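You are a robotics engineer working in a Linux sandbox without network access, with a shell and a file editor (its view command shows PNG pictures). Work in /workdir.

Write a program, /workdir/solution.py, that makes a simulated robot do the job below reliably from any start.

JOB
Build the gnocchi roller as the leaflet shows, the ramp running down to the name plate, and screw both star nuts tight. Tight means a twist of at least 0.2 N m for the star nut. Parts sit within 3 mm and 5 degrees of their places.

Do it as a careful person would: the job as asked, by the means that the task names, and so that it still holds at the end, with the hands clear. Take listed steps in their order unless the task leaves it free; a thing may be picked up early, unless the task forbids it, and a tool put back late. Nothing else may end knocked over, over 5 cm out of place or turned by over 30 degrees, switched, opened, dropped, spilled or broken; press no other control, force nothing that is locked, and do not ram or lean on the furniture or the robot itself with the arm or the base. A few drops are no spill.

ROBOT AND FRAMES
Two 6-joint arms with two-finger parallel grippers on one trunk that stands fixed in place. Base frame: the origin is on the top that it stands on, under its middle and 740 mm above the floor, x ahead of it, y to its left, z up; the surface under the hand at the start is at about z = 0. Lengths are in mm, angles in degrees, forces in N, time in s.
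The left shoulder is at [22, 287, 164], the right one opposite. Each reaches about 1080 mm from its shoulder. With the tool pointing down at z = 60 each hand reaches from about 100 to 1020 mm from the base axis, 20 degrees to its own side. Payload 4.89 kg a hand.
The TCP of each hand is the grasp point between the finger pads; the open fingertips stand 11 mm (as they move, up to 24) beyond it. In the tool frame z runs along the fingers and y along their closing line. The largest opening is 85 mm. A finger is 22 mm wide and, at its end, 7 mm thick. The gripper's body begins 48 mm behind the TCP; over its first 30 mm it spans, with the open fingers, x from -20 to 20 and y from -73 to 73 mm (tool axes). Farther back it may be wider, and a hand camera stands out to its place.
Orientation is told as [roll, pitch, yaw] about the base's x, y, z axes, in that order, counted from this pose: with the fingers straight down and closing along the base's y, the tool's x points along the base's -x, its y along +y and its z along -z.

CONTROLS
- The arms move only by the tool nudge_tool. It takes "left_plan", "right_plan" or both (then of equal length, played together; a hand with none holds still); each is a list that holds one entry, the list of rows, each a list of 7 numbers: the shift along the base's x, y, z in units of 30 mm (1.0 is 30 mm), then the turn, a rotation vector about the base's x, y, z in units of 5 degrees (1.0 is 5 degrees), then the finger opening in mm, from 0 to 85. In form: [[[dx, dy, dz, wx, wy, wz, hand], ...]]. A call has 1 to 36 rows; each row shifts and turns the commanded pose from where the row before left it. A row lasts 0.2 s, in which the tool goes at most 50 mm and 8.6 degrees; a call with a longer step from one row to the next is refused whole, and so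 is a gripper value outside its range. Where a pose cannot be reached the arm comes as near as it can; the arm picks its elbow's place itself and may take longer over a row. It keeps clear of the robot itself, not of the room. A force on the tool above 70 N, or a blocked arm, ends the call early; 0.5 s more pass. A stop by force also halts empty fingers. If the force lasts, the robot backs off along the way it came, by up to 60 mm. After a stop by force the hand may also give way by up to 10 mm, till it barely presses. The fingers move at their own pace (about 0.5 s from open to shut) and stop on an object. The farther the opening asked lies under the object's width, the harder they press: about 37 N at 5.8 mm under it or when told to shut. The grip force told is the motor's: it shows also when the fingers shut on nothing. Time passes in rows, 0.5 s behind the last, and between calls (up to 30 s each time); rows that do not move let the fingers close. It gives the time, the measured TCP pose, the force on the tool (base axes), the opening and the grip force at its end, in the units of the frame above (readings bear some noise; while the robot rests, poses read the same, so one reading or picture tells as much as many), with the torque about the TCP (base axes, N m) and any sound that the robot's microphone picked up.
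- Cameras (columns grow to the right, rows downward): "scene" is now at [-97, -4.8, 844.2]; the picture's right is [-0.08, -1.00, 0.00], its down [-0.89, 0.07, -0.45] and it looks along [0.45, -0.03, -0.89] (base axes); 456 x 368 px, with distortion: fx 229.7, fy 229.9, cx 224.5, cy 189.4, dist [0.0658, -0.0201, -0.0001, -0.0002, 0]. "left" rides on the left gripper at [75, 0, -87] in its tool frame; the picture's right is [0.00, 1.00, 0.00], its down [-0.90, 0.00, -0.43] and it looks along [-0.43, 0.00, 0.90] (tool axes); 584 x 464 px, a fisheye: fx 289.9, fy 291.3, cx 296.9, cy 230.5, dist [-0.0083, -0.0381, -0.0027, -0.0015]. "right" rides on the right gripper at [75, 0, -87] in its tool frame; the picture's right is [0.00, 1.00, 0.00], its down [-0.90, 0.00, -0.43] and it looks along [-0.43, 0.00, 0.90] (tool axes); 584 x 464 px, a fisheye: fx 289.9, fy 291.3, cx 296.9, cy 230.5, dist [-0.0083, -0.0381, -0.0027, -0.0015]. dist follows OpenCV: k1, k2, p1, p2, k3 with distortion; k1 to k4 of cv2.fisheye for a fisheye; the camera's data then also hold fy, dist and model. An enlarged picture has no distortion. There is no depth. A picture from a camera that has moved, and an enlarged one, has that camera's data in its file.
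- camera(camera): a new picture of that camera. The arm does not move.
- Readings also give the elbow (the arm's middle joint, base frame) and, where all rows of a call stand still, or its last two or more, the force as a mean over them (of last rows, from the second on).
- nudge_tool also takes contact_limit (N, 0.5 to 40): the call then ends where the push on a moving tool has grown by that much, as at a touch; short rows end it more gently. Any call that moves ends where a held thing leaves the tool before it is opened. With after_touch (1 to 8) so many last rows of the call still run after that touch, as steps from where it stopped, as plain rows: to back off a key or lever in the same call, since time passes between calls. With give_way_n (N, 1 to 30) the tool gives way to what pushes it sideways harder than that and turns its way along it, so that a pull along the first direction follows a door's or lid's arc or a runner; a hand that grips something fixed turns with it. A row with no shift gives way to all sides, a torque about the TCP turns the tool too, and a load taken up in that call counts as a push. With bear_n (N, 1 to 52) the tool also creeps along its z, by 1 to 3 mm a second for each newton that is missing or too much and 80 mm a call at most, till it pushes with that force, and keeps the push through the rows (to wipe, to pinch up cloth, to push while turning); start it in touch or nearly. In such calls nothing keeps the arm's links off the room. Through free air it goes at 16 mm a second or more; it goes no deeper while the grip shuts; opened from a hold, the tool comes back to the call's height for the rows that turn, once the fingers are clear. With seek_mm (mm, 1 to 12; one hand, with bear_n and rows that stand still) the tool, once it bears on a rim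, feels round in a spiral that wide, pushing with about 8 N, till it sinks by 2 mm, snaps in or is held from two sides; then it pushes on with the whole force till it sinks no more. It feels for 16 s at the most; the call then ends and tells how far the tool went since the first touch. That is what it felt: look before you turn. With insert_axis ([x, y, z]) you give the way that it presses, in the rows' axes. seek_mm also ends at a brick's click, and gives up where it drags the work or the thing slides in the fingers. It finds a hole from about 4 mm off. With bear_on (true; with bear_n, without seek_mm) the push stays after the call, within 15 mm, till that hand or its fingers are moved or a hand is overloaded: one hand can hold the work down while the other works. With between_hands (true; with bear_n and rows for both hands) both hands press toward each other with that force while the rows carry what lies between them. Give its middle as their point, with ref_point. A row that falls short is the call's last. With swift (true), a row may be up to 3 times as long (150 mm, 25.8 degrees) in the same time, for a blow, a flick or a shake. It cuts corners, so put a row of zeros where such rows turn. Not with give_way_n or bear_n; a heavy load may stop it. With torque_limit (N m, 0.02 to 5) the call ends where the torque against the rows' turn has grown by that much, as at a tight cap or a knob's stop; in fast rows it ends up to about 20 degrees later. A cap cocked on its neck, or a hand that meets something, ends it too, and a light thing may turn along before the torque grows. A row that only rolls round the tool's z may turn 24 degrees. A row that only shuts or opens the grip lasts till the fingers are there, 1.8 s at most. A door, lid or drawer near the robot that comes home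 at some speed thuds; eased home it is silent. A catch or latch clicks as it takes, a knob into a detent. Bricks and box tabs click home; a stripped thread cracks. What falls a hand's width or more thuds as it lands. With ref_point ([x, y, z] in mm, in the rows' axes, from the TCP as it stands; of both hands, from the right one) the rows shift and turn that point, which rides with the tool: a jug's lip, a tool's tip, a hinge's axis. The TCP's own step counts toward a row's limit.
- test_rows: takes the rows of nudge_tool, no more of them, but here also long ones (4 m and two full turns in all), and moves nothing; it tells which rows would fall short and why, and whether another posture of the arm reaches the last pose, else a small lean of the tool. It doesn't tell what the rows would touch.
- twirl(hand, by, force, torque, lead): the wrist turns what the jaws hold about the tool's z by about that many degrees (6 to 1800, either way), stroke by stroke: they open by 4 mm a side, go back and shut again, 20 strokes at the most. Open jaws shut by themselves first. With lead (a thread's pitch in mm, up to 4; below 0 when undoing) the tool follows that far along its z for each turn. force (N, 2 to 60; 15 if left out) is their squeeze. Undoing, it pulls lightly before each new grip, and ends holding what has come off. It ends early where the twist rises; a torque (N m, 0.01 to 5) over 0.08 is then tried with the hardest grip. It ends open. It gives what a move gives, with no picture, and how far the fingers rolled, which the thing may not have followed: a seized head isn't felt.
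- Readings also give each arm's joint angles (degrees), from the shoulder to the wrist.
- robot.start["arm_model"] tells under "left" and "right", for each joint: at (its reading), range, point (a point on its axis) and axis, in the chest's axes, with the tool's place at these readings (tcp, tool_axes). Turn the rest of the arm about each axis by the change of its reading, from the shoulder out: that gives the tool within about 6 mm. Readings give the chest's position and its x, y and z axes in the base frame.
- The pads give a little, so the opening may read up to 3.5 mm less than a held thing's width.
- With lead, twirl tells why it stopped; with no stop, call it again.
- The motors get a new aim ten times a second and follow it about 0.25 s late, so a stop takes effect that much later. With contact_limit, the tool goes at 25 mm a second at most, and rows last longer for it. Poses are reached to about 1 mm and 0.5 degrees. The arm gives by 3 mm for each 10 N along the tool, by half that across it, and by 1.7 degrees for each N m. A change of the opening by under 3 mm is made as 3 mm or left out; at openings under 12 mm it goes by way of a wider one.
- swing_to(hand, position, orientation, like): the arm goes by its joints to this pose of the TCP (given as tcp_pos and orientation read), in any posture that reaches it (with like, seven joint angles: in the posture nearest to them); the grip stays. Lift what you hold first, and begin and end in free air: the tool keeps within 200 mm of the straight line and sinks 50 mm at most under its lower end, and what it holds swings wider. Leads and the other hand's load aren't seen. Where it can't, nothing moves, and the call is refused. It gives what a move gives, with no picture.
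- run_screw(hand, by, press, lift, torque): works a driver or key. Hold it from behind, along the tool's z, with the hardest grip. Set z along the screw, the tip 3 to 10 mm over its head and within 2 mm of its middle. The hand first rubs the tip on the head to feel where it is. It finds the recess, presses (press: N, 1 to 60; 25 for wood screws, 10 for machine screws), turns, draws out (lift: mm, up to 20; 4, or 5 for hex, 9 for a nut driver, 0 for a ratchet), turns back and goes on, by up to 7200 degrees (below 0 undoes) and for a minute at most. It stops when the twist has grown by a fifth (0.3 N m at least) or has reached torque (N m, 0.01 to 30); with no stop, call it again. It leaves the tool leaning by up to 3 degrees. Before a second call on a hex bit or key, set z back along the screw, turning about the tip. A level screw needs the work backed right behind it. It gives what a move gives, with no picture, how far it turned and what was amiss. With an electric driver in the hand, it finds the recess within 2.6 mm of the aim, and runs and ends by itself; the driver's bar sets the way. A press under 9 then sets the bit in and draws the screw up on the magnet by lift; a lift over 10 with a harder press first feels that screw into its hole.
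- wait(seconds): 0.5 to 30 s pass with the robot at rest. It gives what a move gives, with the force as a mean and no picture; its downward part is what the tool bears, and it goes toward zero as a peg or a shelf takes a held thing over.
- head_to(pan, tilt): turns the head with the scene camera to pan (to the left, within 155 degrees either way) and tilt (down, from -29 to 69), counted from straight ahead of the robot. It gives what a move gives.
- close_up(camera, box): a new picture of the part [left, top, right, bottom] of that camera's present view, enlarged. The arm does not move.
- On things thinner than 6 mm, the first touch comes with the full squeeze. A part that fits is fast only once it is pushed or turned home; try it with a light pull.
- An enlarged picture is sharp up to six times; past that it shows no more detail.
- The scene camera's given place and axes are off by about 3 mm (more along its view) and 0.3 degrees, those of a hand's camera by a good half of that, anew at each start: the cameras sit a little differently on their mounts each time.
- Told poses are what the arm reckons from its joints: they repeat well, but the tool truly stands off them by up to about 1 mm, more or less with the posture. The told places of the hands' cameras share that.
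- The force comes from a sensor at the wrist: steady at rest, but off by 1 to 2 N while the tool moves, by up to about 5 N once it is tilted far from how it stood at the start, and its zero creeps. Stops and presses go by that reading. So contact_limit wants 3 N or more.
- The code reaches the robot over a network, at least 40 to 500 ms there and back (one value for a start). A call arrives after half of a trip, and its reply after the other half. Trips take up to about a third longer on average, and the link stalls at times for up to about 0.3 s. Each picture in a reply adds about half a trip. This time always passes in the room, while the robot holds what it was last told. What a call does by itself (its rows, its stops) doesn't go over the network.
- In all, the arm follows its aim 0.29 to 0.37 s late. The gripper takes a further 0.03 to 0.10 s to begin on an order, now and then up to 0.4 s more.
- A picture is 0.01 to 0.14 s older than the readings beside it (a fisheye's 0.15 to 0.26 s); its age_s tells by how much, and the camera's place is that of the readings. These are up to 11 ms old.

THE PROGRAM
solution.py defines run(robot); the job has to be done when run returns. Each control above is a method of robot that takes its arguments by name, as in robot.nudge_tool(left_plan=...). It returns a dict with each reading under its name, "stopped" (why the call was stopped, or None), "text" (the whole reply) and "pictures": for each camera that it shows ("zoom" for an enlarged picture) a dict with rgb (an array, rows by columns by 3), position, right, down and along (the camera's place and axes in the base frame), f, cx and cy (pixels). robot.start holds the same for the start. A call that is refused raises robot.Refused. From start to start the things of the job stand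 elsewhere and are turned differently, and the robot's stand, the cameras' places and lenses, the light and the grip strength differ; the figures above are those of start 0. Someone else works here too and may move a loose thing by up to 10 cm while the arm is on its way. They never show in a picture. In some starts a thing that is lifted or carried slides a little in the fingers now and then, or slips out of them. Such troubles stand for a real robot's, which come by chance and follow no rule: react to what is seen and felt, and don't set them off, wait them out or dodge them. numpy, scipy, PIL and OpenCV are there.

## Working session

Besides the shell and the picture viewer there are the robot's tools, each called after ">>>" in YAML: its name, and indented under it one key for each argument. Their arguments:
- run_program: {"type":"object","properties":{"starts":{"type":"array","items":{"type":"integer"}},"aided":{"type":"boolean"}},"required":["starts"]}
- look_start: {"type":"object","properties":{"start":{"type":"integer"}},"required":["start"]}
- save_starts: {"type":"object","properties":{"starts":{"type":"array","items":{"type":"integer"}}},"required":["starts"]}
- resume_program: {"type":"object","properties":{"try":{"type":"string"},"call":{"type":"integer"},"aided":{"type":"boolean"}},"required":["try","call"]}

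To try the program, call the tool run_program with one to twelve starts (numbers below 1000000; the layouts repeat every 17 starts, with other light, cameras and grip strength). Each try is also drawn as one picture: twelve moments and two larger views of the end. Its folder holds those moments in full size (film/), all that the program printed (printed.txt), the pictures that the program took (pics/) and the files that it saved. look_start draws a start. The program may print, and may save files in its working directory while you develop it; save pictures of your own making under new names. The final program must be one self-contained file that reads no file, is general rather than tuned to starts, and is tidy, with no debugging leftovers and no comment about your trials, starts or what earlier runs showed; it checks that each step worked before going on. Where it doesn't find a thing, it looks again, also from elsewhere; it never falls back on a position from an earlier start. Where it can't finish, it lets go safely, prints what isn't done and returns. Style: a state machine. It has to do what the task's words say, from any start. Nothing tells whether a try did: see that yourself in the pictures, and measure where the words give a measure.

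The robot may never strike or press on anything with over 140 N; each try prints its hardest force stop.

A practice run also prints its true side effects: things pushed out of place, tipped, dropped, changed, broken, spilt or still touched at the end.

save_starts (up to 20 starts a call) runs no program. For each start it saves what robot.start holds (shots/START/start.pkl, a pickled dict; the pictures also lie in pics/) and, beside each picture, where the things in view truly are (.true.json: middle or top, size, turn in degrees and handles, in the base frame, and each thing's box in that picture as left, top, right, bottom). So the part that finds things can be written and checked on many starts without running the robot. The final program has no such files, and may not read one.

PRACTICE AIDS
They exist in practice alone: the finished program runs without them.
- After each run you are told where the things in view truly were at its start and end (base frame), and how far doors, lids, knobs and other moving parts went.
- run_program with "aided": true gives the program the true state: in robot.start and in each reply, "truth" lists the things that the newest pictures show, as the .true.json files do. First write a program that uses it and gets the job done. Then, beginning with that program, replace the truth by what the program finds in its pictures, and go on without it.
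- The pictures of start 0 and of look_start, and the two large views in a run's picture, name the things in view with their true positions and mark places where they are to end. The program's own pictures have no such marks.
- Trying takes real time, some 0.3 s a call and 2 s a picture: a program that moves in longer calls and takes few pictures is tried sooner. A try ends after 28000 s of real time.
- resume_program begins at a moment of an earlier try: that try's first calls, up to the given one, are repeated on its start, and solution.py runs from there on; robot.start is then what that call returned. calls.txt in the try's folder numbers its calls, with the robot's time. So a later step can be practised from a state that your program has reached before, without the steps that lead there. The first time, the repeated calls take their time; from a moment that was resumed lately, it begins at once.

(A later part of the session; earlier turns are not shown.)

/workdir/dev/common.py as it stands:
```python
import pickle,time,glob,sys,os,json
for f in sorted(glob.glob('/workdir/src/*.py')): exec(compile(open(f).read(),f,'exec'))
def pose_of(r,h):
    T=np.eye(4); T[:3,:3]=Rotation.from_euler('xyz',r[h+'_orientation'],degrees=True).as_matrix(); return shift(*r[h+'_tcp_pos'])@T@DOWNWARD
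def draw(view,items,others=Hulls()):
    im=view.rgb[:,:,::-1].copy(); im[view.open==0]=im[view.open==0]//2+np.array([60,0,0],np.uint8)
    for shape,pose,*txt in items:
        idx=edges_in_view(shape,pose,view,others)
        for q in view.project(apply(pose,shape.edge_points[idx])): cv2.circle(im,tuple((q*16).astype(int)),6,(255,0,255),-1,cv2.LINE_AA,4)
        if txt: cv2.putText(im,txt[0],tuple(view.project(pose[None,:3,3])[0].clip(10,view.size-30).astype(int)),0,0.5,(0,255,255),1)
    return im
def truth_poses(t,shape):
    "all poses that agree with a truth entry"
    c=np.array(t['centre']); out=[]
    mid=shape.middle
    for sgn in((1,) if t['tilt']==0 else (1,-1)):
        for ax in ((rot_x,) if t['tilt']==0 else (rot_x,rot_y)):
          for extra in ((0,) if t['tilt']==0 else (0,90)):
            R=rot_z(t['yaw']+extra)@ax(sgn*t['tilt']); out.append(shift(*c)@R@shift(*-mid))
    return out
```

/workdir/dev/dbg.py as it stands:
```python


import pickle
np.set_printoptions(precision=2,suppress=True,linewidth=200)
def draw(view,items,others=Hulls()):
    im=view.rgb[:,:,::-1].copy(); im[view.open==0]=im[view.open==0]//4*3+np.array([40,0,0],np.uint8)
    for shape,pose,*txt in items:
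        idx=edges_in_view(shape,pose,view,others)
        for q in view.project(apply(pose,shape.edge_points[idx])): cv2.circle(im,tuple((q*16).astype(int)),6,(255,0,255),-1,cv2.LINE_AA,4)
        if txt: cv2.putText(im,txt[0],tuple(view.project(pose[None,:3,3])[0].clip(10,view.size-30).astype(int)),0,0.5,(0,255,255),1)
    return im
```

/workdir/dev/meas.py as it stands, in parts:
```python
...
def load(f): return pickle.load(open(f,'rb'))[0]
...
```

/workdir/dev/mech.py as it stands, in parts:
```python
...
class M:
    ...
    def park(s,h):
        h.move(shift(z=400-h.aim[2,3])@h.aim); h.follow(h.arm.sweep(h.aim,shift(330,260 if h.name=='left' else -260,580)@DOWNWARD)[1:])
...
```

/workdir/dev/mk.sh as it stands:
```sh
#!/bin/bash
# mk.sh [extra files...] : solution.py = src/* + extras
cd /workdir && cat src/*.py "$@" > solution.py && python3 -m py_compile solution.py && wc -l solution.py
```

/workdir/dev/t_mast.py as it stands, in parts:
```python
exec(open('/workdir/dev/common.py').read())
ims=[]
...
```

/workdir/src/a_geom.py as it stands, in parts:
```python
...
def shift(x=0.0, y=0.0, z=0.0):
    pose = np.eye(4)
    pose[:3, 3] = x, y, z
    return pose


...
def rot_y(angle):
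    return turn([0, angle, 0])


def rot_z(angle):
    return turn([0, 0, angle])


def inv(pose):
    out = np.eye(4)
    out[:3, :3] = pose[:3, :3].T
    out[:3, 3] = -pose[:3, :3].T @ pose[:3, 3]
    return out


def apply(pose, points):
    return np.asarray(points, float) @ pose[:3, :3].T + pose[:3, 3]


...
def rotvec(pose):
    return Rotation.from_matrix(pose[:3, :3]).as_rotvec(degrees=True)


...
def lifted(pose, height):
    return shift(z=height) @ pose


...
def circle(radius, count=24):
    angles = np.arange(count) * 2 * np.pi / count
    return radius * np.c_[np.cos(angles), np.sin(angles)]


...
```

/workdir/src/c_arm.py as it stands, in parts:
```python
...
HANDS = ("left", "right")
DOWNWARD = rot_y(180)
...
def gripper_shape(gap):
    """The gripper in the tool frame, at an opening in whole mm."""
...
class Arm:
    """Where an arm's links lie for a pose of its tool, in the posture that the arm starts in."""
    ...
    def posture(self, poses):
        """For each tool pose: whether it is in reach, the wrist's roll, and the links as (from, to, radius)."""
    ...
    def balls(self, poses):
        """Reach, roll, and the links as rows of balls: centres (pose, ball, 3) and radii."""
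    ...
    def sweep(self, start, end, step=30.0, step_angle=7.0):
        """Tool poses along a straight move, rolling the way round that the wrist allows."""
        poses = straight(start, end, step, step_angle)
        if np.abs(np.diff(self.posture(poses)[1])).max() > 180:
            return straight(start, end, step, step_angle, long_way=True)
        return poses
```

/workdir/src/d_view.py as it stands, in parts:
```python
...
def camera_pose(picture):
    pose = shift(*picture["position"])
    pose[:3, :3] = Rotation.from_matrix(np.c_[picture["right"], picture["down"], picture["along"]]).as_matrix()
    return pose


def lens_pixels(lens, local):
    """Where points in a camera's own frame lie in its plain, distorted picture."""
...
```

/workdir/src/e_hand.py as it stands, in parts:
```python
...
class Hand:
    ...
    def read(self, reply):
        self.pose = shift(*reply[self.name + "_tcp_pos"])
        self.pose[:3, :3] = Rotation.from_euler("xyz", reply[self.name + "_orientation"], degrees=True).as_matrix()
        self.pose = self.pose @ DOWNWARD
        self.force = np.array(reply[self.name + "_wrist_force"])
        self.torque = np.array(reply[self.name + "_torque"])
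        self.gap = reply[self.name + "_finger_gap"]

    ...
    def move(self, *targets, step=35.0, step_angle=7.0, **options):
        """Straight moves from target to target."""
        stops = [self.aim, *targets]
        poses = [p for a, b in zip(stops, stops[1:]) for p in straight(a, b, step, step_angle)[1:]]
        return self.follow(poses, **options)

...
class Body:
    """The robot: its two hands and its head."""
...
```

View /workdir/view/a.png

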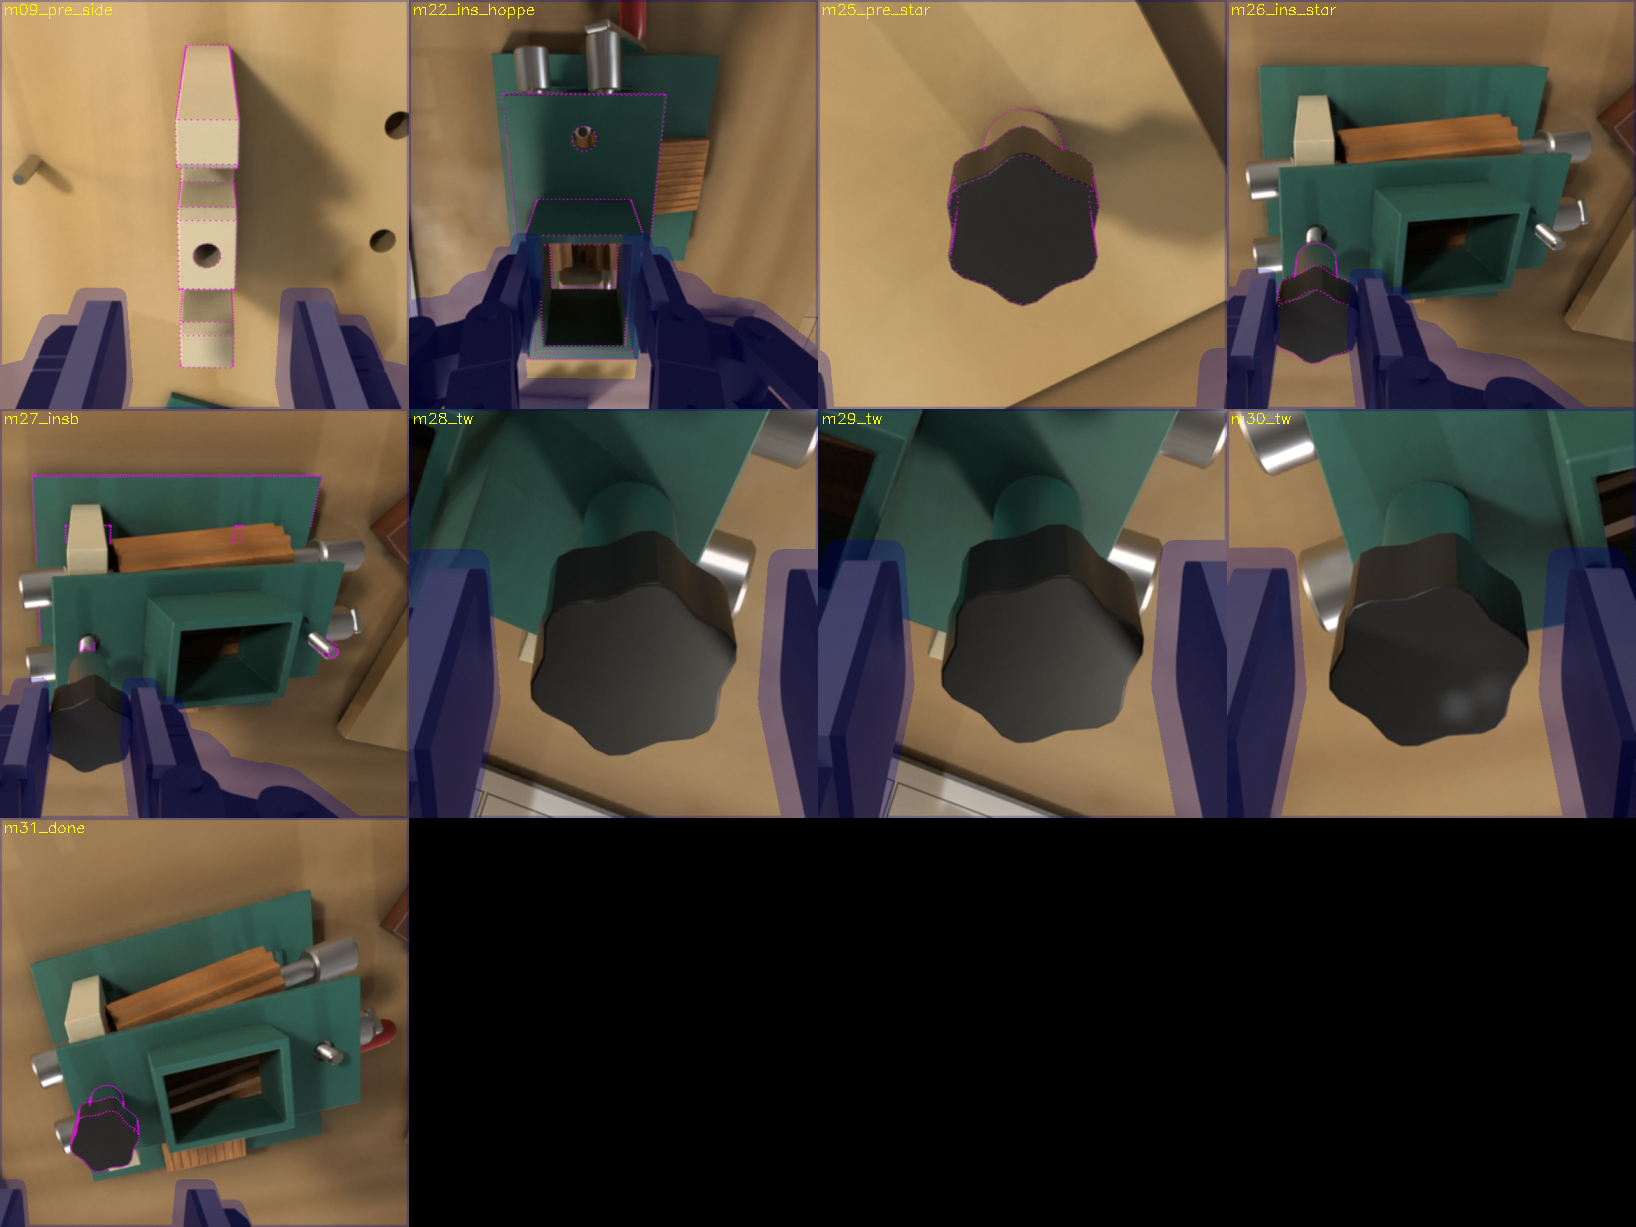

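```bash
cd /workdir && ls -la --time-style=full-iso runs/010_start9 | awk '{print $7,$9}' | sort | sed -n '1,4p;$p'; ls -la --time-style=full-iso runs/010_start9/pics | awk '{print $7,$9}' | sort | sed -n '2,4p;$p';  for d in runs/007_*; do echo $d $(ls -la --time-style=full-iso $d $d/pics | awk '{print $7}' | grep : | sort | sed -n '1p;$p'); done; grep -n '^up\|^hover' runs/010_start9/printed.txt | cut -c1-170 | sed -n '5,6p;15,18p'; grep -A12 "star nut seen" runs/010_start9/printed.txt | tail -13 | cut -c1-260;  tail -8 runs/010_start9/printed.txt | cut -c1-300
```

```text
 
00:00:00.000000000 calls.txt
00:00:00.000000000 film.png
03:10:44.045499723 ..
03:29:37.641547536 .
00:00:00.000000000 000_left.json
00:00:00.000000000 000_left.png
00:00:00.000000000 000_right.json
03:29:37.641547536 ..
runs/007_start0 00:00:00.000000000 03:10:44.045499723
runs/007_start15 00:00:00.000000000 03:10:44.045499723
runs/007_start16 00:00:00.000000000 03:10:44.045499723
runs/007_start2 00:00:00.000000000 03:10:44.045499723
runs/007_start3 00:00:00.000000000 03:10:44.045499723
runs/007_start4 00:00:00.000000000 03:10:44.045499723
runs/007_start7 00:00:00.000000000 03:10:44.045499723
runs/007_start8 00:00:00.000000000 03:10:44.045499723
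runs/007_start9 00:00:00.000000000 03:10:44.045499723
31:up right pos [ 483.2 -229.7  230.6] aim- [0. 0. 0. 0. 0. 0.] F [ 0.3 -0.8 -0.7] T [0.1  0.07 0.01] gap 7.6 
32:hover right pos [278.6  24.7 211.4] aim- [ 0.18 -0.36  0.04  0.13 -0.13  0.13] F [ 0.5 -0.5  0.4] T [0.06 0.08 0.02] gap 7.6 
102:up right pos [157.8 306.  353.5] aim- [  0.67   7.92 497.34  -0.54  -1.55  -3.15] F [ 0.2 -0.3 -0.3] T [0.03 0.03 0.01] gap 16.4 
103:hover right pos [157.5 305.2 455.4] aim- [ 191.   -239.2   144.99   -0.      0.05   17.38] F [ 0.7 -0.6 -1.2] T [0.07 0.1  0.02] gap 16.4 
117:up left pos [181.5  70.5 228.3] aim- [-0.66  1.55 -0.15  0.01 -0.22  0.04] F [ 1.1  0.  -0.9] T [0.03 0.17 0.  ] gap 24.0 
118:hover left pos [311.3 -14.3 219. ] aim- [ 1.08  1.74 -0.33 -0.34 -0.01  0.12] F [1.3 0.1 0.2] T [0.   0.19 0.01] gap 24.0 
star nut seen [ 0.41  1.81  0.29 -0.14  0.02  0.33] 0.76
at grasp right pos [157.4 306.5 194.1] aim- [  0.92   7.33 497.95  -0.54  -1.55  -3.15] F [ 0.2 -0.2  0.6] T [0.   0.04 0.03] gap 44.4 
gripped right pos [157.4 306.5 194.1] aim- [  0.92   7.33 497.95  -0.54  -1.55  -3.15] F [0.2 0.  1. ] T [-0.01  0.04  0.01] gap 16.4 
lifted right pos [157.5 306.3 233.8] aim- [  1.66   7.51 497.64  -0.55  -1.45  -3.15] F [ 0.3 -0.6 -0.5] T [0.08 0.06 0.  ] gap 16.4 
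up right pos [157.8 306.  353.5] aim- [  0.67   7.92 497.34  -0.54  -1.55  -3.15] F [ 0.2 -0.3 -0.3] T [0.03 0.03 0.01] gap 16.4 
hover right pos [157.5 305.2 455.4] aim- [ 191.   -239.2   144.99   -0.      0.05   17.38] F [ 0.7 -0.6 -1.2] T [0.07 0.1  0.02] gap 16.4 
 held [ 1.62  0.24  0.26  0.12 -0.3  -0.03] 0.1 16
 base [ 0.56  2.38 -1.37 -0.21 -0.24 -0.42] 0.71 516
settled right pos [280.7  25.6 300.2] aim- [ 106.45 -289.26  142.07    0.27   -0.11   17.28] F [ 0.3 -0.1  0. ] T [0.   0.04 0.02] gap 16.4 
down right pos [280.7  25.4 283.6] aim- [ 106.31 -289.11  142.47    0.27   -0.11   17.28] F [ 0.2 -0.4  0.2] T [0.05 0.04 0.02] gap 16.4 
 above goal [ 2.37 -0.77 -3.75 -0.05 -0.31 -0.13]
twirl right pos [280.8  25.4 283.7] aim- [0. 0. 0. 0. 0. 0.] F [ 0.6 -0.3  0.2] T [0.03 0.1  0.01] gap 0.0 
the jaws are shut, and hold nothing | {'stopped': 'the jaws are shut, and hold nothing', 'time': 541.1, 'fingers rolled': 0.0, 'strokes': 0}
right_torque: [0.0, 0.07, 0.0]
right_finger_gap: 44.0
right_gripper_force: 0.0
right_joint angles: [5.4, -16.2, 0.0, 66.7, 50.6, 90.1, 5.1]
right_elbow: [-58.8, -423.9, 572.1]
left joints allow a turn about the tool's z of: [180.0, -160.0]
chest position: [0.1, -0.0, 164.0]
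chest axes: [[1.0, 0.0
```

```bash
cd /workdir && cat > dev/ex3.py <<'E'

def test(b,h,stops):
    poses=[h.pose]
    for s in stops: poses+=list(h.arm.sweep(poses[-1],s,300,60)[1:])
    rows=[[*(q[:3,3]-a[:3,3])/30,*rotvec(q@inv(a))/5,60.] for a,q in zip(poses,poses[1:])]
    r=b.robot.test_rows(**{h.name+'_plan':[np.array(rows).tolist()]})
    return r,len(rows),poses
def run(robot):
    b=Body(robot); L,R=b.hands; print(L.arm.ranges.tolist(),L.arm.root,L.arm.offset,R.arm.offset)
    for h,s in((L,1),(R,-1)): h.move(shift(z=520-h.aim[2,3])@h.aim,shift(330,260*s,580)@DOWNWARD)
    out=[]
    def go(h,x,y,lean,az,roll,show):
        G=shift(x,y,60)@rot_z(az)@rot_y(lean)@rot_z(roll-az)@DOWNWARD
        r,n,poses=test(b,h,[lifted(G,300),G]); fine=h.arm.posture(np.array(poses))[0].all()
        out.append((h.name,L.pose,R.pose,poses,r['text']))
        if show: print(h.name,x,y,lean,az,roll,n,fine,{k:v for k,v in r.items() if k not in('text','truth')},r['text'][:600])
    go(L,158,306,0,0,0,1); go(L,158,306,25,0,0,1); go(R,158,306,0,0,0,1); go(R,158,306,0,0,90,1)
    rng=np.random.default_rng(0)
    for park in(shift(330,260,580)@DOWNWARD,shift(-50,700,580)@rot_z(80)@DOWNWARD):
        L.move(park)
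        for i in range(70):
            h=R if i%2 or park[0,3]<0 else L
            go(h,rng.uniform(60,330),rng.uniform(-60,450),rng.choice([0,0,20,45]),rng.uniform(-180,180),rng.uniform(-120,120),0)
    L.move(shift(330,260,580)@DOWNWARD)
    L.move(shift(300,200,450)@rot_z(45)@rot_y(60)@DOWNWARD,still=2); r=robot.camera(camera='left'); pickle.dump((out,r['pictures']['left'],robot.start['arm_model']),open('reach.pkl','wb'))
    L.move(shift(200,306,300)@DOWNWARD); L.move(shift(120,306,150)@DOWNWARD); print(b.last['stopped'],{k:v for k,v in b.last.items() if not k.startswith(('left_','right_','chest','head')) and k not in('text','truth','pictures')})
E
dev/mk.sh dev/dbg.py dev/ex3.py
```

```text
813 solution.py
```

>>> run_program:
  starts: [1]
  aided: true

```text
start 1: the program ran to its end; ended at 55 s after 153 calls; force stops 0; side effects: none; picture: runs/011_start1/film.png
truly, at the start (base frame, mm): gnocchi roller base middle [430.0, 20.0, 61.0], turned 90.0 degrees; ridged ramp middle [390.0, -180.0, 28.0], turned -90.0 degrees; side frame middle [380.0, -325.0, 59.0], turned 90.0 degrees; side frame middle [380.0, -255.0, 59.0], turned 90.0 degrees; plain roller middle [426.0, 190.0, 34.0], turned -161.0 degrees; crank roller middle [428.0, 288.0, 30.0], turned -161.0 degrees; hopper middle [566.0, -288.0, 33.0], turned 21.0 degrees; dough pusher middle [554.0, 161.0, 30.0], turned 43.0 degrees; star nut middle [554.0, -150.0, 29.0], turned 117.0 degrees; star nut middle [495.0, 368.0, 37.0], turned 109.0 degrees; side frame board middle [450.0, -250.0, 19.0], turned 90.0 degrees; roller board middle [440.0, 269.0, 10.0], turned 109.0 degrees
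truly, at the end (base frame, mm): gnocchi roller base middle [430.0, 20.0, 61.0], turned 90.0 degrees; ridged ramp middle [390.0, -180.0, 28.0], turned -90.0 degrees; side frame middle [380.0, -325.0, 59.0], turned 90.0 degrees; side frame middle [380.0, -255.0, 59.0], turned 90.0 degrees; plain roller middle [426.0, 190.0, 34.0], turned -161.0 degrees; crank roller middle [428.0, 288.0, 30.0], turned -161.0 degrees; hopper middle [566.0, -288.0, 33.0], turned 21.0 degrees; dough pusher middle [554.0, 161.0, 30.0], turned 43.0 degrees; star nut middle [554.0, -150.0, 29.0], turned 117.0 degrees; star nut middle [496.0, 368.0, 37.0], turned 109.0 degrees; gnocchi roller leaflet middle [187.0, 22.0, 133.0], turned 81.0 degrees; roller board middle [440.0, 269.0, 10.0], turned 109.0 degrees; side frame board middle [450.0, -250.0, 19.0], turned 90.0 degrees
[[-170.0, 170.0], [-95.0, 112.0], [0.0, 0.0], [2.0, 164.0], [-66.0, 273.0], [-170.0, 170.0], [-175.0, 175.0]] [ 60.  420.1 163.8] -134.04025000000004 134.03861
left 158 306 0 0 0 3 False {'stopped': None, 'left hand would fall short': "row 2, 3 (row 2: the arm would meet the robot's body; short by 27.0 mm and 0.0 degrees; no clear posture reaches the last pose from here; it does with the tool turned by [21.0, 21.0, 0.0] degrees about the base axes)", 'pictures': {}} left hand would fall short: row 2, 3 (row 2: the arm would meet the robot's body; short by 27.0 mm and 0.0 degrees; no clear posture reaches the last pose from here; it does with the tool turned by [21.0, 21.0, 0.0] degrees about the base axes)
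left 158 306 25 0 0 3 False {'stopped': None, 'left hand would fall short': "row 2, 3 (row 2: the arm would meet the robot's body; short by 4.0 mm and 0.0 degrees; no clear posture reaches the last pose from here; it does with the tool turned by [10.0, 11.0, -4.0] degrees about the base axes)", 'pictures': {}} left hand would fall short: row 2, 3 (row 2: the arm would meet the robot's body; short by 4.0 mm and 0.0 degrees; no clear posture reaches the last pose from here; it does with the tool turned by [10.0, 11.0, -4.0] degrees about the base axes)
right 158 306 0 0 0 5 True {'stopped': None, 'right hand would fall short': 'row 5 (row 5: the arm would meet the other arm; short by 139.0 mm and 0.0 degrees; no clear posture reaches the last pose from here)', 'pictures': {}} right hand would fall short: row 5 (row 5: the arm would meet the other arm; short by 139.0 mm and 0.0 degrees; no clear posture reaches the last pose from here)
right 158 306 0 0 90 5 True {'stopped': None, 'right hand would fall short': 'row 4, 5 (row 4: the arm would meet the other arm; short by 34.0 mm and 0.0 degrees; no clear posture reaches the last pose from here)', 'pictures': {}} right hand would fall short: row 4, 5 (row 4: the arm would meet the other arm; short by 34.0 mm and 0.0 degrees; no clear posture reaches the last pose from here)
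None {'stopped': None, 'time': 55.4, "left joints allow a turn about the tool's z of": [160.0, -180.0]}
```

```bash
cd /workdir && cat > dev/t_reach.py <<'E'
exec(open('/workdir/dev/common.py').read())
import re
out,pic,am=pickle.load(open('/workdir/runs/011_start1/reach.pkl','rb'))
arms={h:Arm(am[h],np.array([0,0,164.])) for h in HANDS}
g=gripper_shape(60)
rows=[]
for hn,LP,RP,poses,text in out:
    a=arms[hn]; on='left' if hn=='right' else 'right'; o=arms[on]; OP=LP if on=='left' else RP
    P=np.array(poses[-2:]); fine,roll,c,r=a.balls(P); _,_,oc,orr=o.balls(OP[None]); oc=oc[0]
    pts=np.array([apply(p,g.skin_points) for p in P])
    def col(root): return np.array([[root[0],root[1],z] for z in range(0,200,20)])
    def d(A,ra,B,rb): return (np.linalg.norm(A[:,:,None]-B,axis=3)-np.reshape(ra,(1,-1,1))-rb).min((1,2))
    own=[ (np.linalg.norm(pts[i][:,None]-c[i][:30],axis=2)-r[:30]).min() for i in range(2)]
    ownw=[ (np.linalg.norm(c[i][-14:,None]-c[i][:22],axis=2)-r[:22]-r[-14:,None]).min() for i in range(2)]
    mast=np.array([[0,0,z] for z in range(0,250,20)]+[[-(z-200)*0.2,0,z] for z in range(250,850,20)])
    m=dict(g_oth=d(pts,0,oc,orr),a_oth=d(c,r,oc,orr),g_own=np.array(own),w_own=np.array(ownw),g_col=np.minimum(d(pts,0,col(a.root),60),d(pts,0,col(o.root),60)),g_mast=d(pts,0,mast,24),a_mast=d(c,r,mast,24))
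    why='ok' if 'every' in text else re.sub(r'.*\(row \d+: ','',text)[:70]
    rows.append((why[:30],hn[0],fine.all(),{k:int(v.min()) for k,v in m.items() if v.min()<70},poses[-1][:2,3].round(),why[30:]))
rows.sort(key=lambda r:(r[0],min(r[3].values()) if r[3] else 99))
n=0
for r in rows:
    if r[0]=='ok' and (not r[3] or min(r[3].values())>35) and r[2]: n+=1; continue
    print(*r)
print(n,'plain ok')
im=cv2.resize(pic['rgb'][:,:,::-1],None,fx=2,fy=2,interpolation=cv2.INTER_CUBIC); C=camera_pose(pic)
for z in range(0,900,50):
    for x,c in((0,(255,0,255)),(-100,(0,255,255)),(50,(0,255,0))):
        q=lens_pixels(pic,apply(inv(C),[[x,0,z]]))[0]*2+0.5; cv2.circle(im,tuple(q.astype(int)),2,c,-1)
cv2.imwrite('/workdir/view/a.png',im[:640,200:])
E
rm -f view/a.png; python3 dev/t_reach.py
```

```text
joint 3 at its end (1 is at th r False {} [293. 389.] e shoulder); short by 173.0 mm and 15.0 
joint 6 at its end (1 is at th l False {'a_mast': 67} [217.  92.] e shoulder); short by 5.0 mm and 2.0 deg
ok r True {'g_oth': 22} [147. 243.] 
ok r True {'a_oth': 57, 'g_mast': 22, 'a_mast': 48} [112. -26.] 
ok l False {'w_own': 46} [323. 197.] 
ok l False {'w_own': 59} [236.  80.] 
ok l False {'w_own': 62} [194. 210.] 
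ok l False {'w_own': 67} [296. 181.] 
ok l False {} [141. 156.] 
ok r False {} [206.  -3.] 
the arm can't take that pose f l False {'g_own': -56, 'w_own': -83, 'g_col': -17} [170. 404.] rom this posture; short by 133.0 mm and 
the arm can't take that pose f l False {'g_own': -36, 'w_own': -62, 'g_col': -57} [171. 357.] rom this posture; short by 139.0 mm and 
the arm can't take that pose f l False {'g_own': -51, 'w_own': -33, 'g_col': 2} [ 71. 313.] rom this posture; short by 69.0 mm and 1
the arm would meet the other a r True {'g_oth': 26, 'a_oth': -84, 'g_mast': 60} [137.  57.] rm; short by 116.0 mm and 14.0 degrees; 
the arm would meet the other a r True {'g_oth': 14, 'a_oth': -83, 'a_mast': 34} [118. 122.] rm; short by 162.0 mm and 18.0 degrees; 
the arm would meet the other a r True {'g_oth': -47, 'a_oth': -82} [177. 201.] rm; short by 233.0 mm and 29.0 degrees; 
the arm would meet the other a r True {'g_oth': -38, 'a_oth': -80, 'a_mast': 12} [319. 305.] rm; short by 80.0 mm and 6.0 degrees; no
the arm would meet the other a r True {'g_oth': -55, 'a_oth': -79, 'g_col': -2, 'a_mast': 62} [ 77. 310.] rm; short by 92.0 mm and 4.0 degrees; no
the arm would meet the other a r True {'g_oth': -3, 'a_oth': -79} [246. 121.] rm; short by 150.0 mm and 21.0 degrees; 
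the arm would meet the other a r True {'g_oth': -46, 'a_oth': -77} [254. 269.] rm; short by 249.0 mm and 28.0 degrees; 
the arm would meet the other a r True {'g_oth': -57, 'a_oth': -77, 'g_col': 11, 'a_mast': 23} [186. 360.] rm; short by 146.0 mm and 13.0 degrees; 
the arm would meet the other a r True {'g_oth': -56, 'a_oth': -76, 'a_mast': 48} [270. 364.] rm; short by 77.0 mm and 9.0 degrees; no
the arm would meet the other a r True {'g_oth': -46, 'a_oth': -75, 'g_col': 24, 'a_mast': 26} [197. 356.] rm; short by 139.0 mm and 5.0 degrees; n
the arm would meet the other a r True {'g_oth': -25, 'a_oth': -74, 'g_col': -2, 'a_mast': 45} [ 94. 310.] rm; short by 134.0 mm and 18.0 degrees; 
the arm would meet the other a r True {'g_oth': -54, 'a_oth': -74, 'g_col': -51, 'a_mast': -33} [113. 436.] rm; short by 205.0 mm and 22.0 degrees; 
the arm would meet the other a r True {'g_oth': -54, 'a_oth': -72, 'g_col': -48, 'a_mast': 4} [104. 375.] rm; short by 167.0 mm and 6.0 degrees; n
the arm would meet the other a r True {'g_oth': -40, 'a_oth': -71, 'g_col': -22, 'a_mast': 18} [105. 352.] rm; short by 155.0 mm and 1.0 degrees; n
the arm would meet the other a r True {'g_oth': -55, 'a_oth': -70, 'g_col': -55, 'a_mast': -17} [149. 421.] rm; short by 189.0 mm and 1.0 degrees; n
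the arm would meet the other a r True {'g_oth': -35, 'a_oth': -67} [212. 187.] rm; short by 196.0 mm and 38.0 degrees; 
the arm would meet the other a r True {'g_oth': -11, 'a_oth': -66, 'a_mast': 42} [215. 141.] rm; short by 149.0 mm and 33.0 degrees; 
the arm would meet the other a r True {'g_oth': 8, 'a_oth': -66, 'g_col': 66} [ 65. 236.] rm; short by 58.0 mm and 11.0 degrees; a
the arm would meet the other a r True {'g_oth': 8, 'a_oth': -66, 'a_mast': 35} [ 89. 171.] rm; short by 231.0 mm and 26.0 degrees; 
the arm would meet the other a r True {'g_oth': -41, 'a_oth': -66, 'g_col': 52} [ 90. 259.] rm; short by 98.0 mm and 6.0 degrees; no
the arm would meet the other a r True {'g_oth': 26, 'a_oth': -66, 'a_mast': 31} [ 63. 186.] rm; short by 210.0 mm and 36.0 degrees; 
the arm would meet the other a r True {'g_oth': 21, 'a_oth': -66, 'g_mast': 59, 'a_mast': 54} [100.  83.] rm; short by 157.0 mm and 9.0 degrees; a
the arm would meet the other a r True {'g_oth': 5, 'a_oth': -65} [203. 121.] rm; short by 156.0 mm and 15.0 degrees; 
the arm would meet the other a r True {'g_oth': 24, 'a_oth': -63, 'g_mast': 68, 'a_mast': 67} [168.  90.] rm; short by 135.0 mm and 6.0 degrees; a
the arm would meet the other a r True {'g_oth': -46, 'a_oth': -63} [142. 218.] rm; short by 265.0 mm and 16.0 degrees; 
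the arm would meet the other a r True {'g_oth': -49, 'a_oth': -62, 'g_col': 66, 'a_mast': 15} [242. 230.] rm; short by 266.0 mm and 45.0 degrees; 
the arm would meet the other a r True {'g_oth': -53, 'a_oth': -61, 'g_col': 60, 'a_mast': 34} [252. 370.] rm; short by 127.0 mm and 3.0 degrees; n
the arm would meet the other a r True {'g_oth': 62, 'a_oth': -61, 'g_mast': 19, 'a_mast': 40} [122.  13.] rm; short by 57.0 mm and 7.0 degrees; an
the arm would meet the other a r True {'a_oth': -59, 'g_mast': -2, 'a_mast': -20} [66. 23.] rm; short by 75.0 mm and 4.0 degrees; an
the arm would meet the other a r True {'g_oth': -57, 'a_oth': -35, 'g_col': 6, 'a_mast': 51} [ 83. 301.] rm; short by 45.0 mm and 5.0 degrees; no
the arm would meet the other a r False {'g_oth': -57, 'a_oth': -20, 'g_col': 47, 'a_mast': -26} [247. 406.] rm; short by 132.0 mm and 15.0 degrees; 
the arm would meet the other a r True {'g_oth': -46, 'a_oth': -57, 'g_col': 26, 'a_mast': 48} [148. 306.] rm; short by 112.0 mm and 21.0 degrees; 
the arm would meet the other a r True {'g_oth': -3, 'a_oth': -56} [211. 138.] rm; short by 147.0 mm and 11.0 degrees; 
the arm would meet the other a r False {'g_oth': -31, 'a_oth': 17, 'g_col': -56, 'a_mast': -50} [ 82. 386.] rm; short by 176.0 mm and 18.0 degrees; 
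the arm would meet the other a r True {'g_oth': 12, 'a_oth': -56, 'g_mast': 56, 'a_mast': 45} [ 92. 158.] rm; short by 208.0 mm and 21.0 degrees; 
the arm would meet the other a r True {'g_oth': -36, 'a_oth': -55, 'g_col': 47, 'a_mast': 55} [234. 310.] rm; short by 76.0 mm and 4.0 degrees; no
the arm would meet the other a r True {'g_oth': -54, 'a_oth': -11, 'g_col': -43, 'a_mast': 35} [ 78. 366.] rm; short by 139.0 mm and 0.0 degrees; n
the arm would meet the other a r True {'g_oth': -53, 'a_oth': -10, 'g_col': -19, 'a_mast': 32} [ 64. 327.] rm; short by 57.0 mm and 9.0 degrees; no
the arm would meet the other a r True {'g_oth': -53, 'a_oth': -36, 'g_col': 41, 'a_mast': 42} [212. 418.] rm; short by 128.0 mm and 15.0 degrees; 
the arm would meet the other a r True {'g_oth': -43, 'a_oth': -53, 'a_mast': 65} [237. 291.] rm; short by 95.0 mm and 6.0 degrees; no
the arm would meet the other a r True {'g_oth': -3, 'a_oth': -52, 'a_mast': 15} [101. 241.] rm; short by 275.0 mm and 22.0 degrees; 
the arm would meet the other a r True {'g_oth': -39, 'a_oth': -51} [191. 183.] rm; short by 170.0 mm and 28.0 degrees; 
the arm would meet the other a r True {'g_oth': -50, 'a_oth': 16, 'g_col': -26, 'a_mast': 42} [ 96. 308.] rm; short by 122.0 mm and 10.0 degrees; 
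the arm would meet the other a r True {'g_oth': -31, 'a_oth': -50, 'g_col': 60, 'a_mast': 50} [106. 234.] rm; short by 293.0 mm and 32.0 degrees; 
the arm would meet the other a r True {'g_oth': -48, 'a_oth': 25, 'g_col': 34, 'a_mast': 49} [158. 306.] rm; short by 139.0 mm and 0.0 degrees; n
the arm would meet the other a r True {'g_oth': -43, 'a_oth': -47} [163. 229.] rm; short by 248.0 mm and 37.0 degrees; 
the arm would meet the other a r True {'g_oth': -44, 'a_oth': 26, 'g_col': 3, 'a_mast': 19} [ 71. 303.] rm; short by 222.0 mm and 30.0 degrees; 
the arm would meet the other a r True {'g_oth': 7, 'a_oth': -42} [264. 187.] rm; short by 191.0 mm and 35.0 degrees; 
the arm would meet the other a r True {'g_oth': -16, 'a_oth': -38} [273. 249.] rm; short by 222.0 mm and 37.0 degrees; 
the arm would meet the other a r True {'g_oth': 23, 'a_oth': -35, 'g_col': 33, 'a_mast': -3} [252. 415.] rm; short by 130.0 mm and 0.0 degrees; n
the arm would meet the other a r True {'g_oth': -24, 'a_oth': -35, 'a_mast': 54} [275. 240.] rm; short by 223.0 mm and 25.0 degrees; 
the arm would meet the other a r True {'g_oth': -34, 'a_oth': -6, 'a_mast': 60} [253. 400.] rm; short by 85.0 mm and 8.0 degrees; no
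the arm would meet the other a r True {'g_oth': 14, 'a_oth': -32} [248. 107.] rm; short by 124.0 mm and 11.0 degrees; 
the arm would meet the other a r True {'g_oth': -28, 'a_oth': -2} [113. 235.] rm; short by 67.0 mm and 0.0 degrees; no
the arm would meet the other a r True {'g_oth': -25, 'a_oth': -24, 'a_mast': 40} [297. 396.] rm; short by 118.0 mm and 5.0 degrees; n
the arm would meet the other a r False {'g_oth': -22, 'a_oth': 35, 'a_mast': 9} [ 74. 146.] rm; short by 120.0 mm and 0.0 degrees; n
the arm would meet the other a r True {'g_oth': 35, 'a_oth': -17} [236.  75.] rm; short by 96.0 mm and 13.0 degrees; a
the arm would meet the other a r True {'g_oth': -12, 'a_oth': 25, 'g_col': 40, 'a_mast': 49} [158. 306.] rm; short by 34.0 mm and 0.0 degrees; no
the arm would meet the other a r True {'g_oth': 55, 'a_oth': -12} [236.  67.] rm; short by 77.0 mm and 13.0 degrees; a
the arm would meet the other a r True {'g_oth': 13, 'a_oth': -9} [310. 181.] rm; short by 140.0 mm and 3.0 degrees; a
the arm would meet the other a r True {'g_oth': -2, 'a_oth': 18} [132. 215.] rm; short by 8.0 mm and 0.0 degrees; no 
the arm would meet the other a r True {'a_oth': 0, 'g_mast': 55} [132. -57.] rm; short by 80.0 mm and 0.0 degrees; an
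the arm would meet the other a r True {'g_oth': 7, 'a_oth': 1, 'a_mast': 59} [326. 367.] rm; short by 35.0 mm and 2.0 degrees; no
the arm would meet the other a r True {'g_oth': 24, 'a_oth': 1} [319. 248.] rm; short by 225.0 mm and 33.0 degrees; 
the arm would meet the other a r True {'a_oth': 1, 'g_mast': 19, 'a_mast': 27} [ 99. -53.] rm; short by 63.0 mm and 0.0 degrees; an
the arm would meet the other a r True {'g_oth': 56, 'a_oth': 1} [310. 153.] rm; short by 143.0 mm and 12.0 degrees; 
the arm would meet the other a r True {'a_oth': 40, 'g_mast': 8, 'a_mast': 47} [62. 33.] rm; short by 54.0 mm and 5.0 degrees; no
the arm would meet the other a r True {'g_oth': 68, 'g_col': 57, 'a_mast': 9} [240. 429.] rm; short by 237.0 mm and 19.0 degrees; 
the arm would meet the other a r True {'g_oth': 10, 'a_oth': 49, 'a_mast': 30} [105. 142.] rm; short by 111.0 mm and 0.0 degrees; a
the arm would meet the other a r True {'g_oth': 14} [247. 239.] rm; short by 224.0 mm and 18.0 degrees; 
the arm would meet the other a r True {'a_oth': 15} [176.  10.] rm; short by 63.0 mm and 13.0 degrees; a
the arm would meet the other a r True {'g_oth': 41, 'a_oth': 16, 'a_mast': 28} [120. 224.] rm; short by 279.0 mm and 33.0 degrees; 
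the arm would meet the other a r True {'a_oth': 16} [294. 101.] rm; short by 101.0 mm and 13.0 degrees; 
the arm would meet the other a r True {'g_oth': 17, 'a_oth': 35, 'a_mast': 35} [156. 209.] rm; short by 229.0 mm and 34.0 degrees; 
the arm would meet the other a r True {'g_oth': 31, 'a_oth': 67, 'g_col': 20, 'a_mast': 31} [210. 353.] rm; short by 159.0 mm and 12.0 degrees; 
the arm would meet the other a r True {'g_oth': 30, 'a_oth': 63} [282. 238.] rm; short by 175.0 mm and 36.0 degrees; 
the arm would meet the other a r True {'g_oth': 31, 'a_oth': 37, 'g_col': 66, 'a_mast': 47} [209. 243.] rm; short by 89.0 mm and 0.0 degrees; no
the arm would meet the other a r False {'a_mast': 40} [329. 424.] rm; short by 51.0 mm and 4.0 degrees; an
the arm would meet the other a r True {'g_oth': 41, 'g_col': 45} [166. 324.] rm; short by 138.0 mm and 11.0 degrees; 
the arm would meet the other a r True {'g_oth': 43, 'a_oth': 54} [303. 168.] rm; short by 118.0 mm and 16.0 degrees; 
the arm would meet the other a r True {'g_oth': 49, 'a_oth': 65, 'a_mast': 58} [200. 158.] rm; short by 137.0 mm and 33.0 degrees; 
the arm would meet the other a r True {'a_oth': 52} [328.  75.] rm; short by 18.0 mm and 1.0 degrees; an
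the arm would meet the other a r True {'a_mast': 58} [325. 370.] rm; short by 14.0 mm and 2.0 degrees; an
the arm would meet the other a r True {} [306. 249.] rm; short by 114.0 mm and 2.0 degrees; a
the arm would meet the other a r True {} [235. 254.] rm; short by 49.0 mm and 11.0 degrees; a
the arm would meet the other a r True {} [321. 227.] rm; short by 90.0 mm and 10.0 degrees; a
the arm would meet the robot's l False {'g_own': -50, 'w_own': -33, 'g_col': -2, 'a_mast': -72} [191. 394.]  body; short by 44.0 mm and 3.0 degrees;
the arm would meet the robot's l False {'g_own': -57, 'w_own': -5, 'g_col': 34} [158. 306.]  body; short by 27.0 mm and 0.0 degrees;
the arm would meet the robot's l False {'g_own': -56, 'w_own': -33, 'g_col': -18, 'a_mast': 27} [179. 427.]  body; short by 76.0 mm and 7.0 degrees;
the arm would meet the robot's l False {'g_own': -54, 'w_own': -42, 'g_col': -39} [ 78. 369.]  body; short by 53.0 mm and 0.0 degrees;
the arm would meet the robot's l False {'g_own': -44, 'w_own': -13, 'g_col': 27, 'a_mast': 56} [190. 355.]  body; short by 5.0 mm and 2.0 degrees; 
the arm would meet the robot's l False {'g_own': -35, 'w_own': 37, 'g_col': 7} [147. 346.]  body; short by 25.0 mm and 0.0 degrees;
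the arm would meet the robot's l False {'g_own': -17, 'w_own': 64, 'g_col': 52} [158. 306.]  body; short by 4.0 mm and 0.0 degrees; 
the arm would meet the robot's r True {'g_mast': -16, 'a_mast': 9} [ 94. -22.]  body; short by 64.0 mm and 0.0 degrees;
the arm would meet the robot's r True {'g_mast': -15, 'a_mast': -15} [100.   2.]  body; short by 130.0 mm and 0.0 degrees
the arm would meet the robot's l False {'g_own': -11, 'w_own': 32, 'g_col': 56} [ 85. 235.]  body; short by 81.0 mm and 0.0 degrees;
the arm would meet the robot's l False {'g_own': -7, 'w_own': 10} [310. 434.]  body; short by 44.0 mm and 0.0 degrees;
the arm would meet the robot's l False {'g_own': 0, 'w_own': 10, 'g_col': 20} [192. 438.]  body; short by 12.0 mm and 0.0 degrees;
the arm would meet the robot's l False {'g_own': 34, 'w_own': 25, 'a_mast': 16} [312. 356.]  body; short by 56.0 mm and 0.0 degrees;
the arm would meet the robot's l False {'w_own': 18, 'g_mast': 60} [151.  17.]  body; short by 83.0 mm and 0.0 degrees;
the arm would meet the robot's l False {'g_own': 32, 'w_own': 59, 'g_col': 55} [204. 355.]  body; short by 72.0 mm and 0.0 degrees;
the arm would meet the robot's l False {'g_own': 34, 'w_own': 38} [261. 374.]  body; short by 8.0 mm and 0.0 degrees; 
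29 plain ok
```

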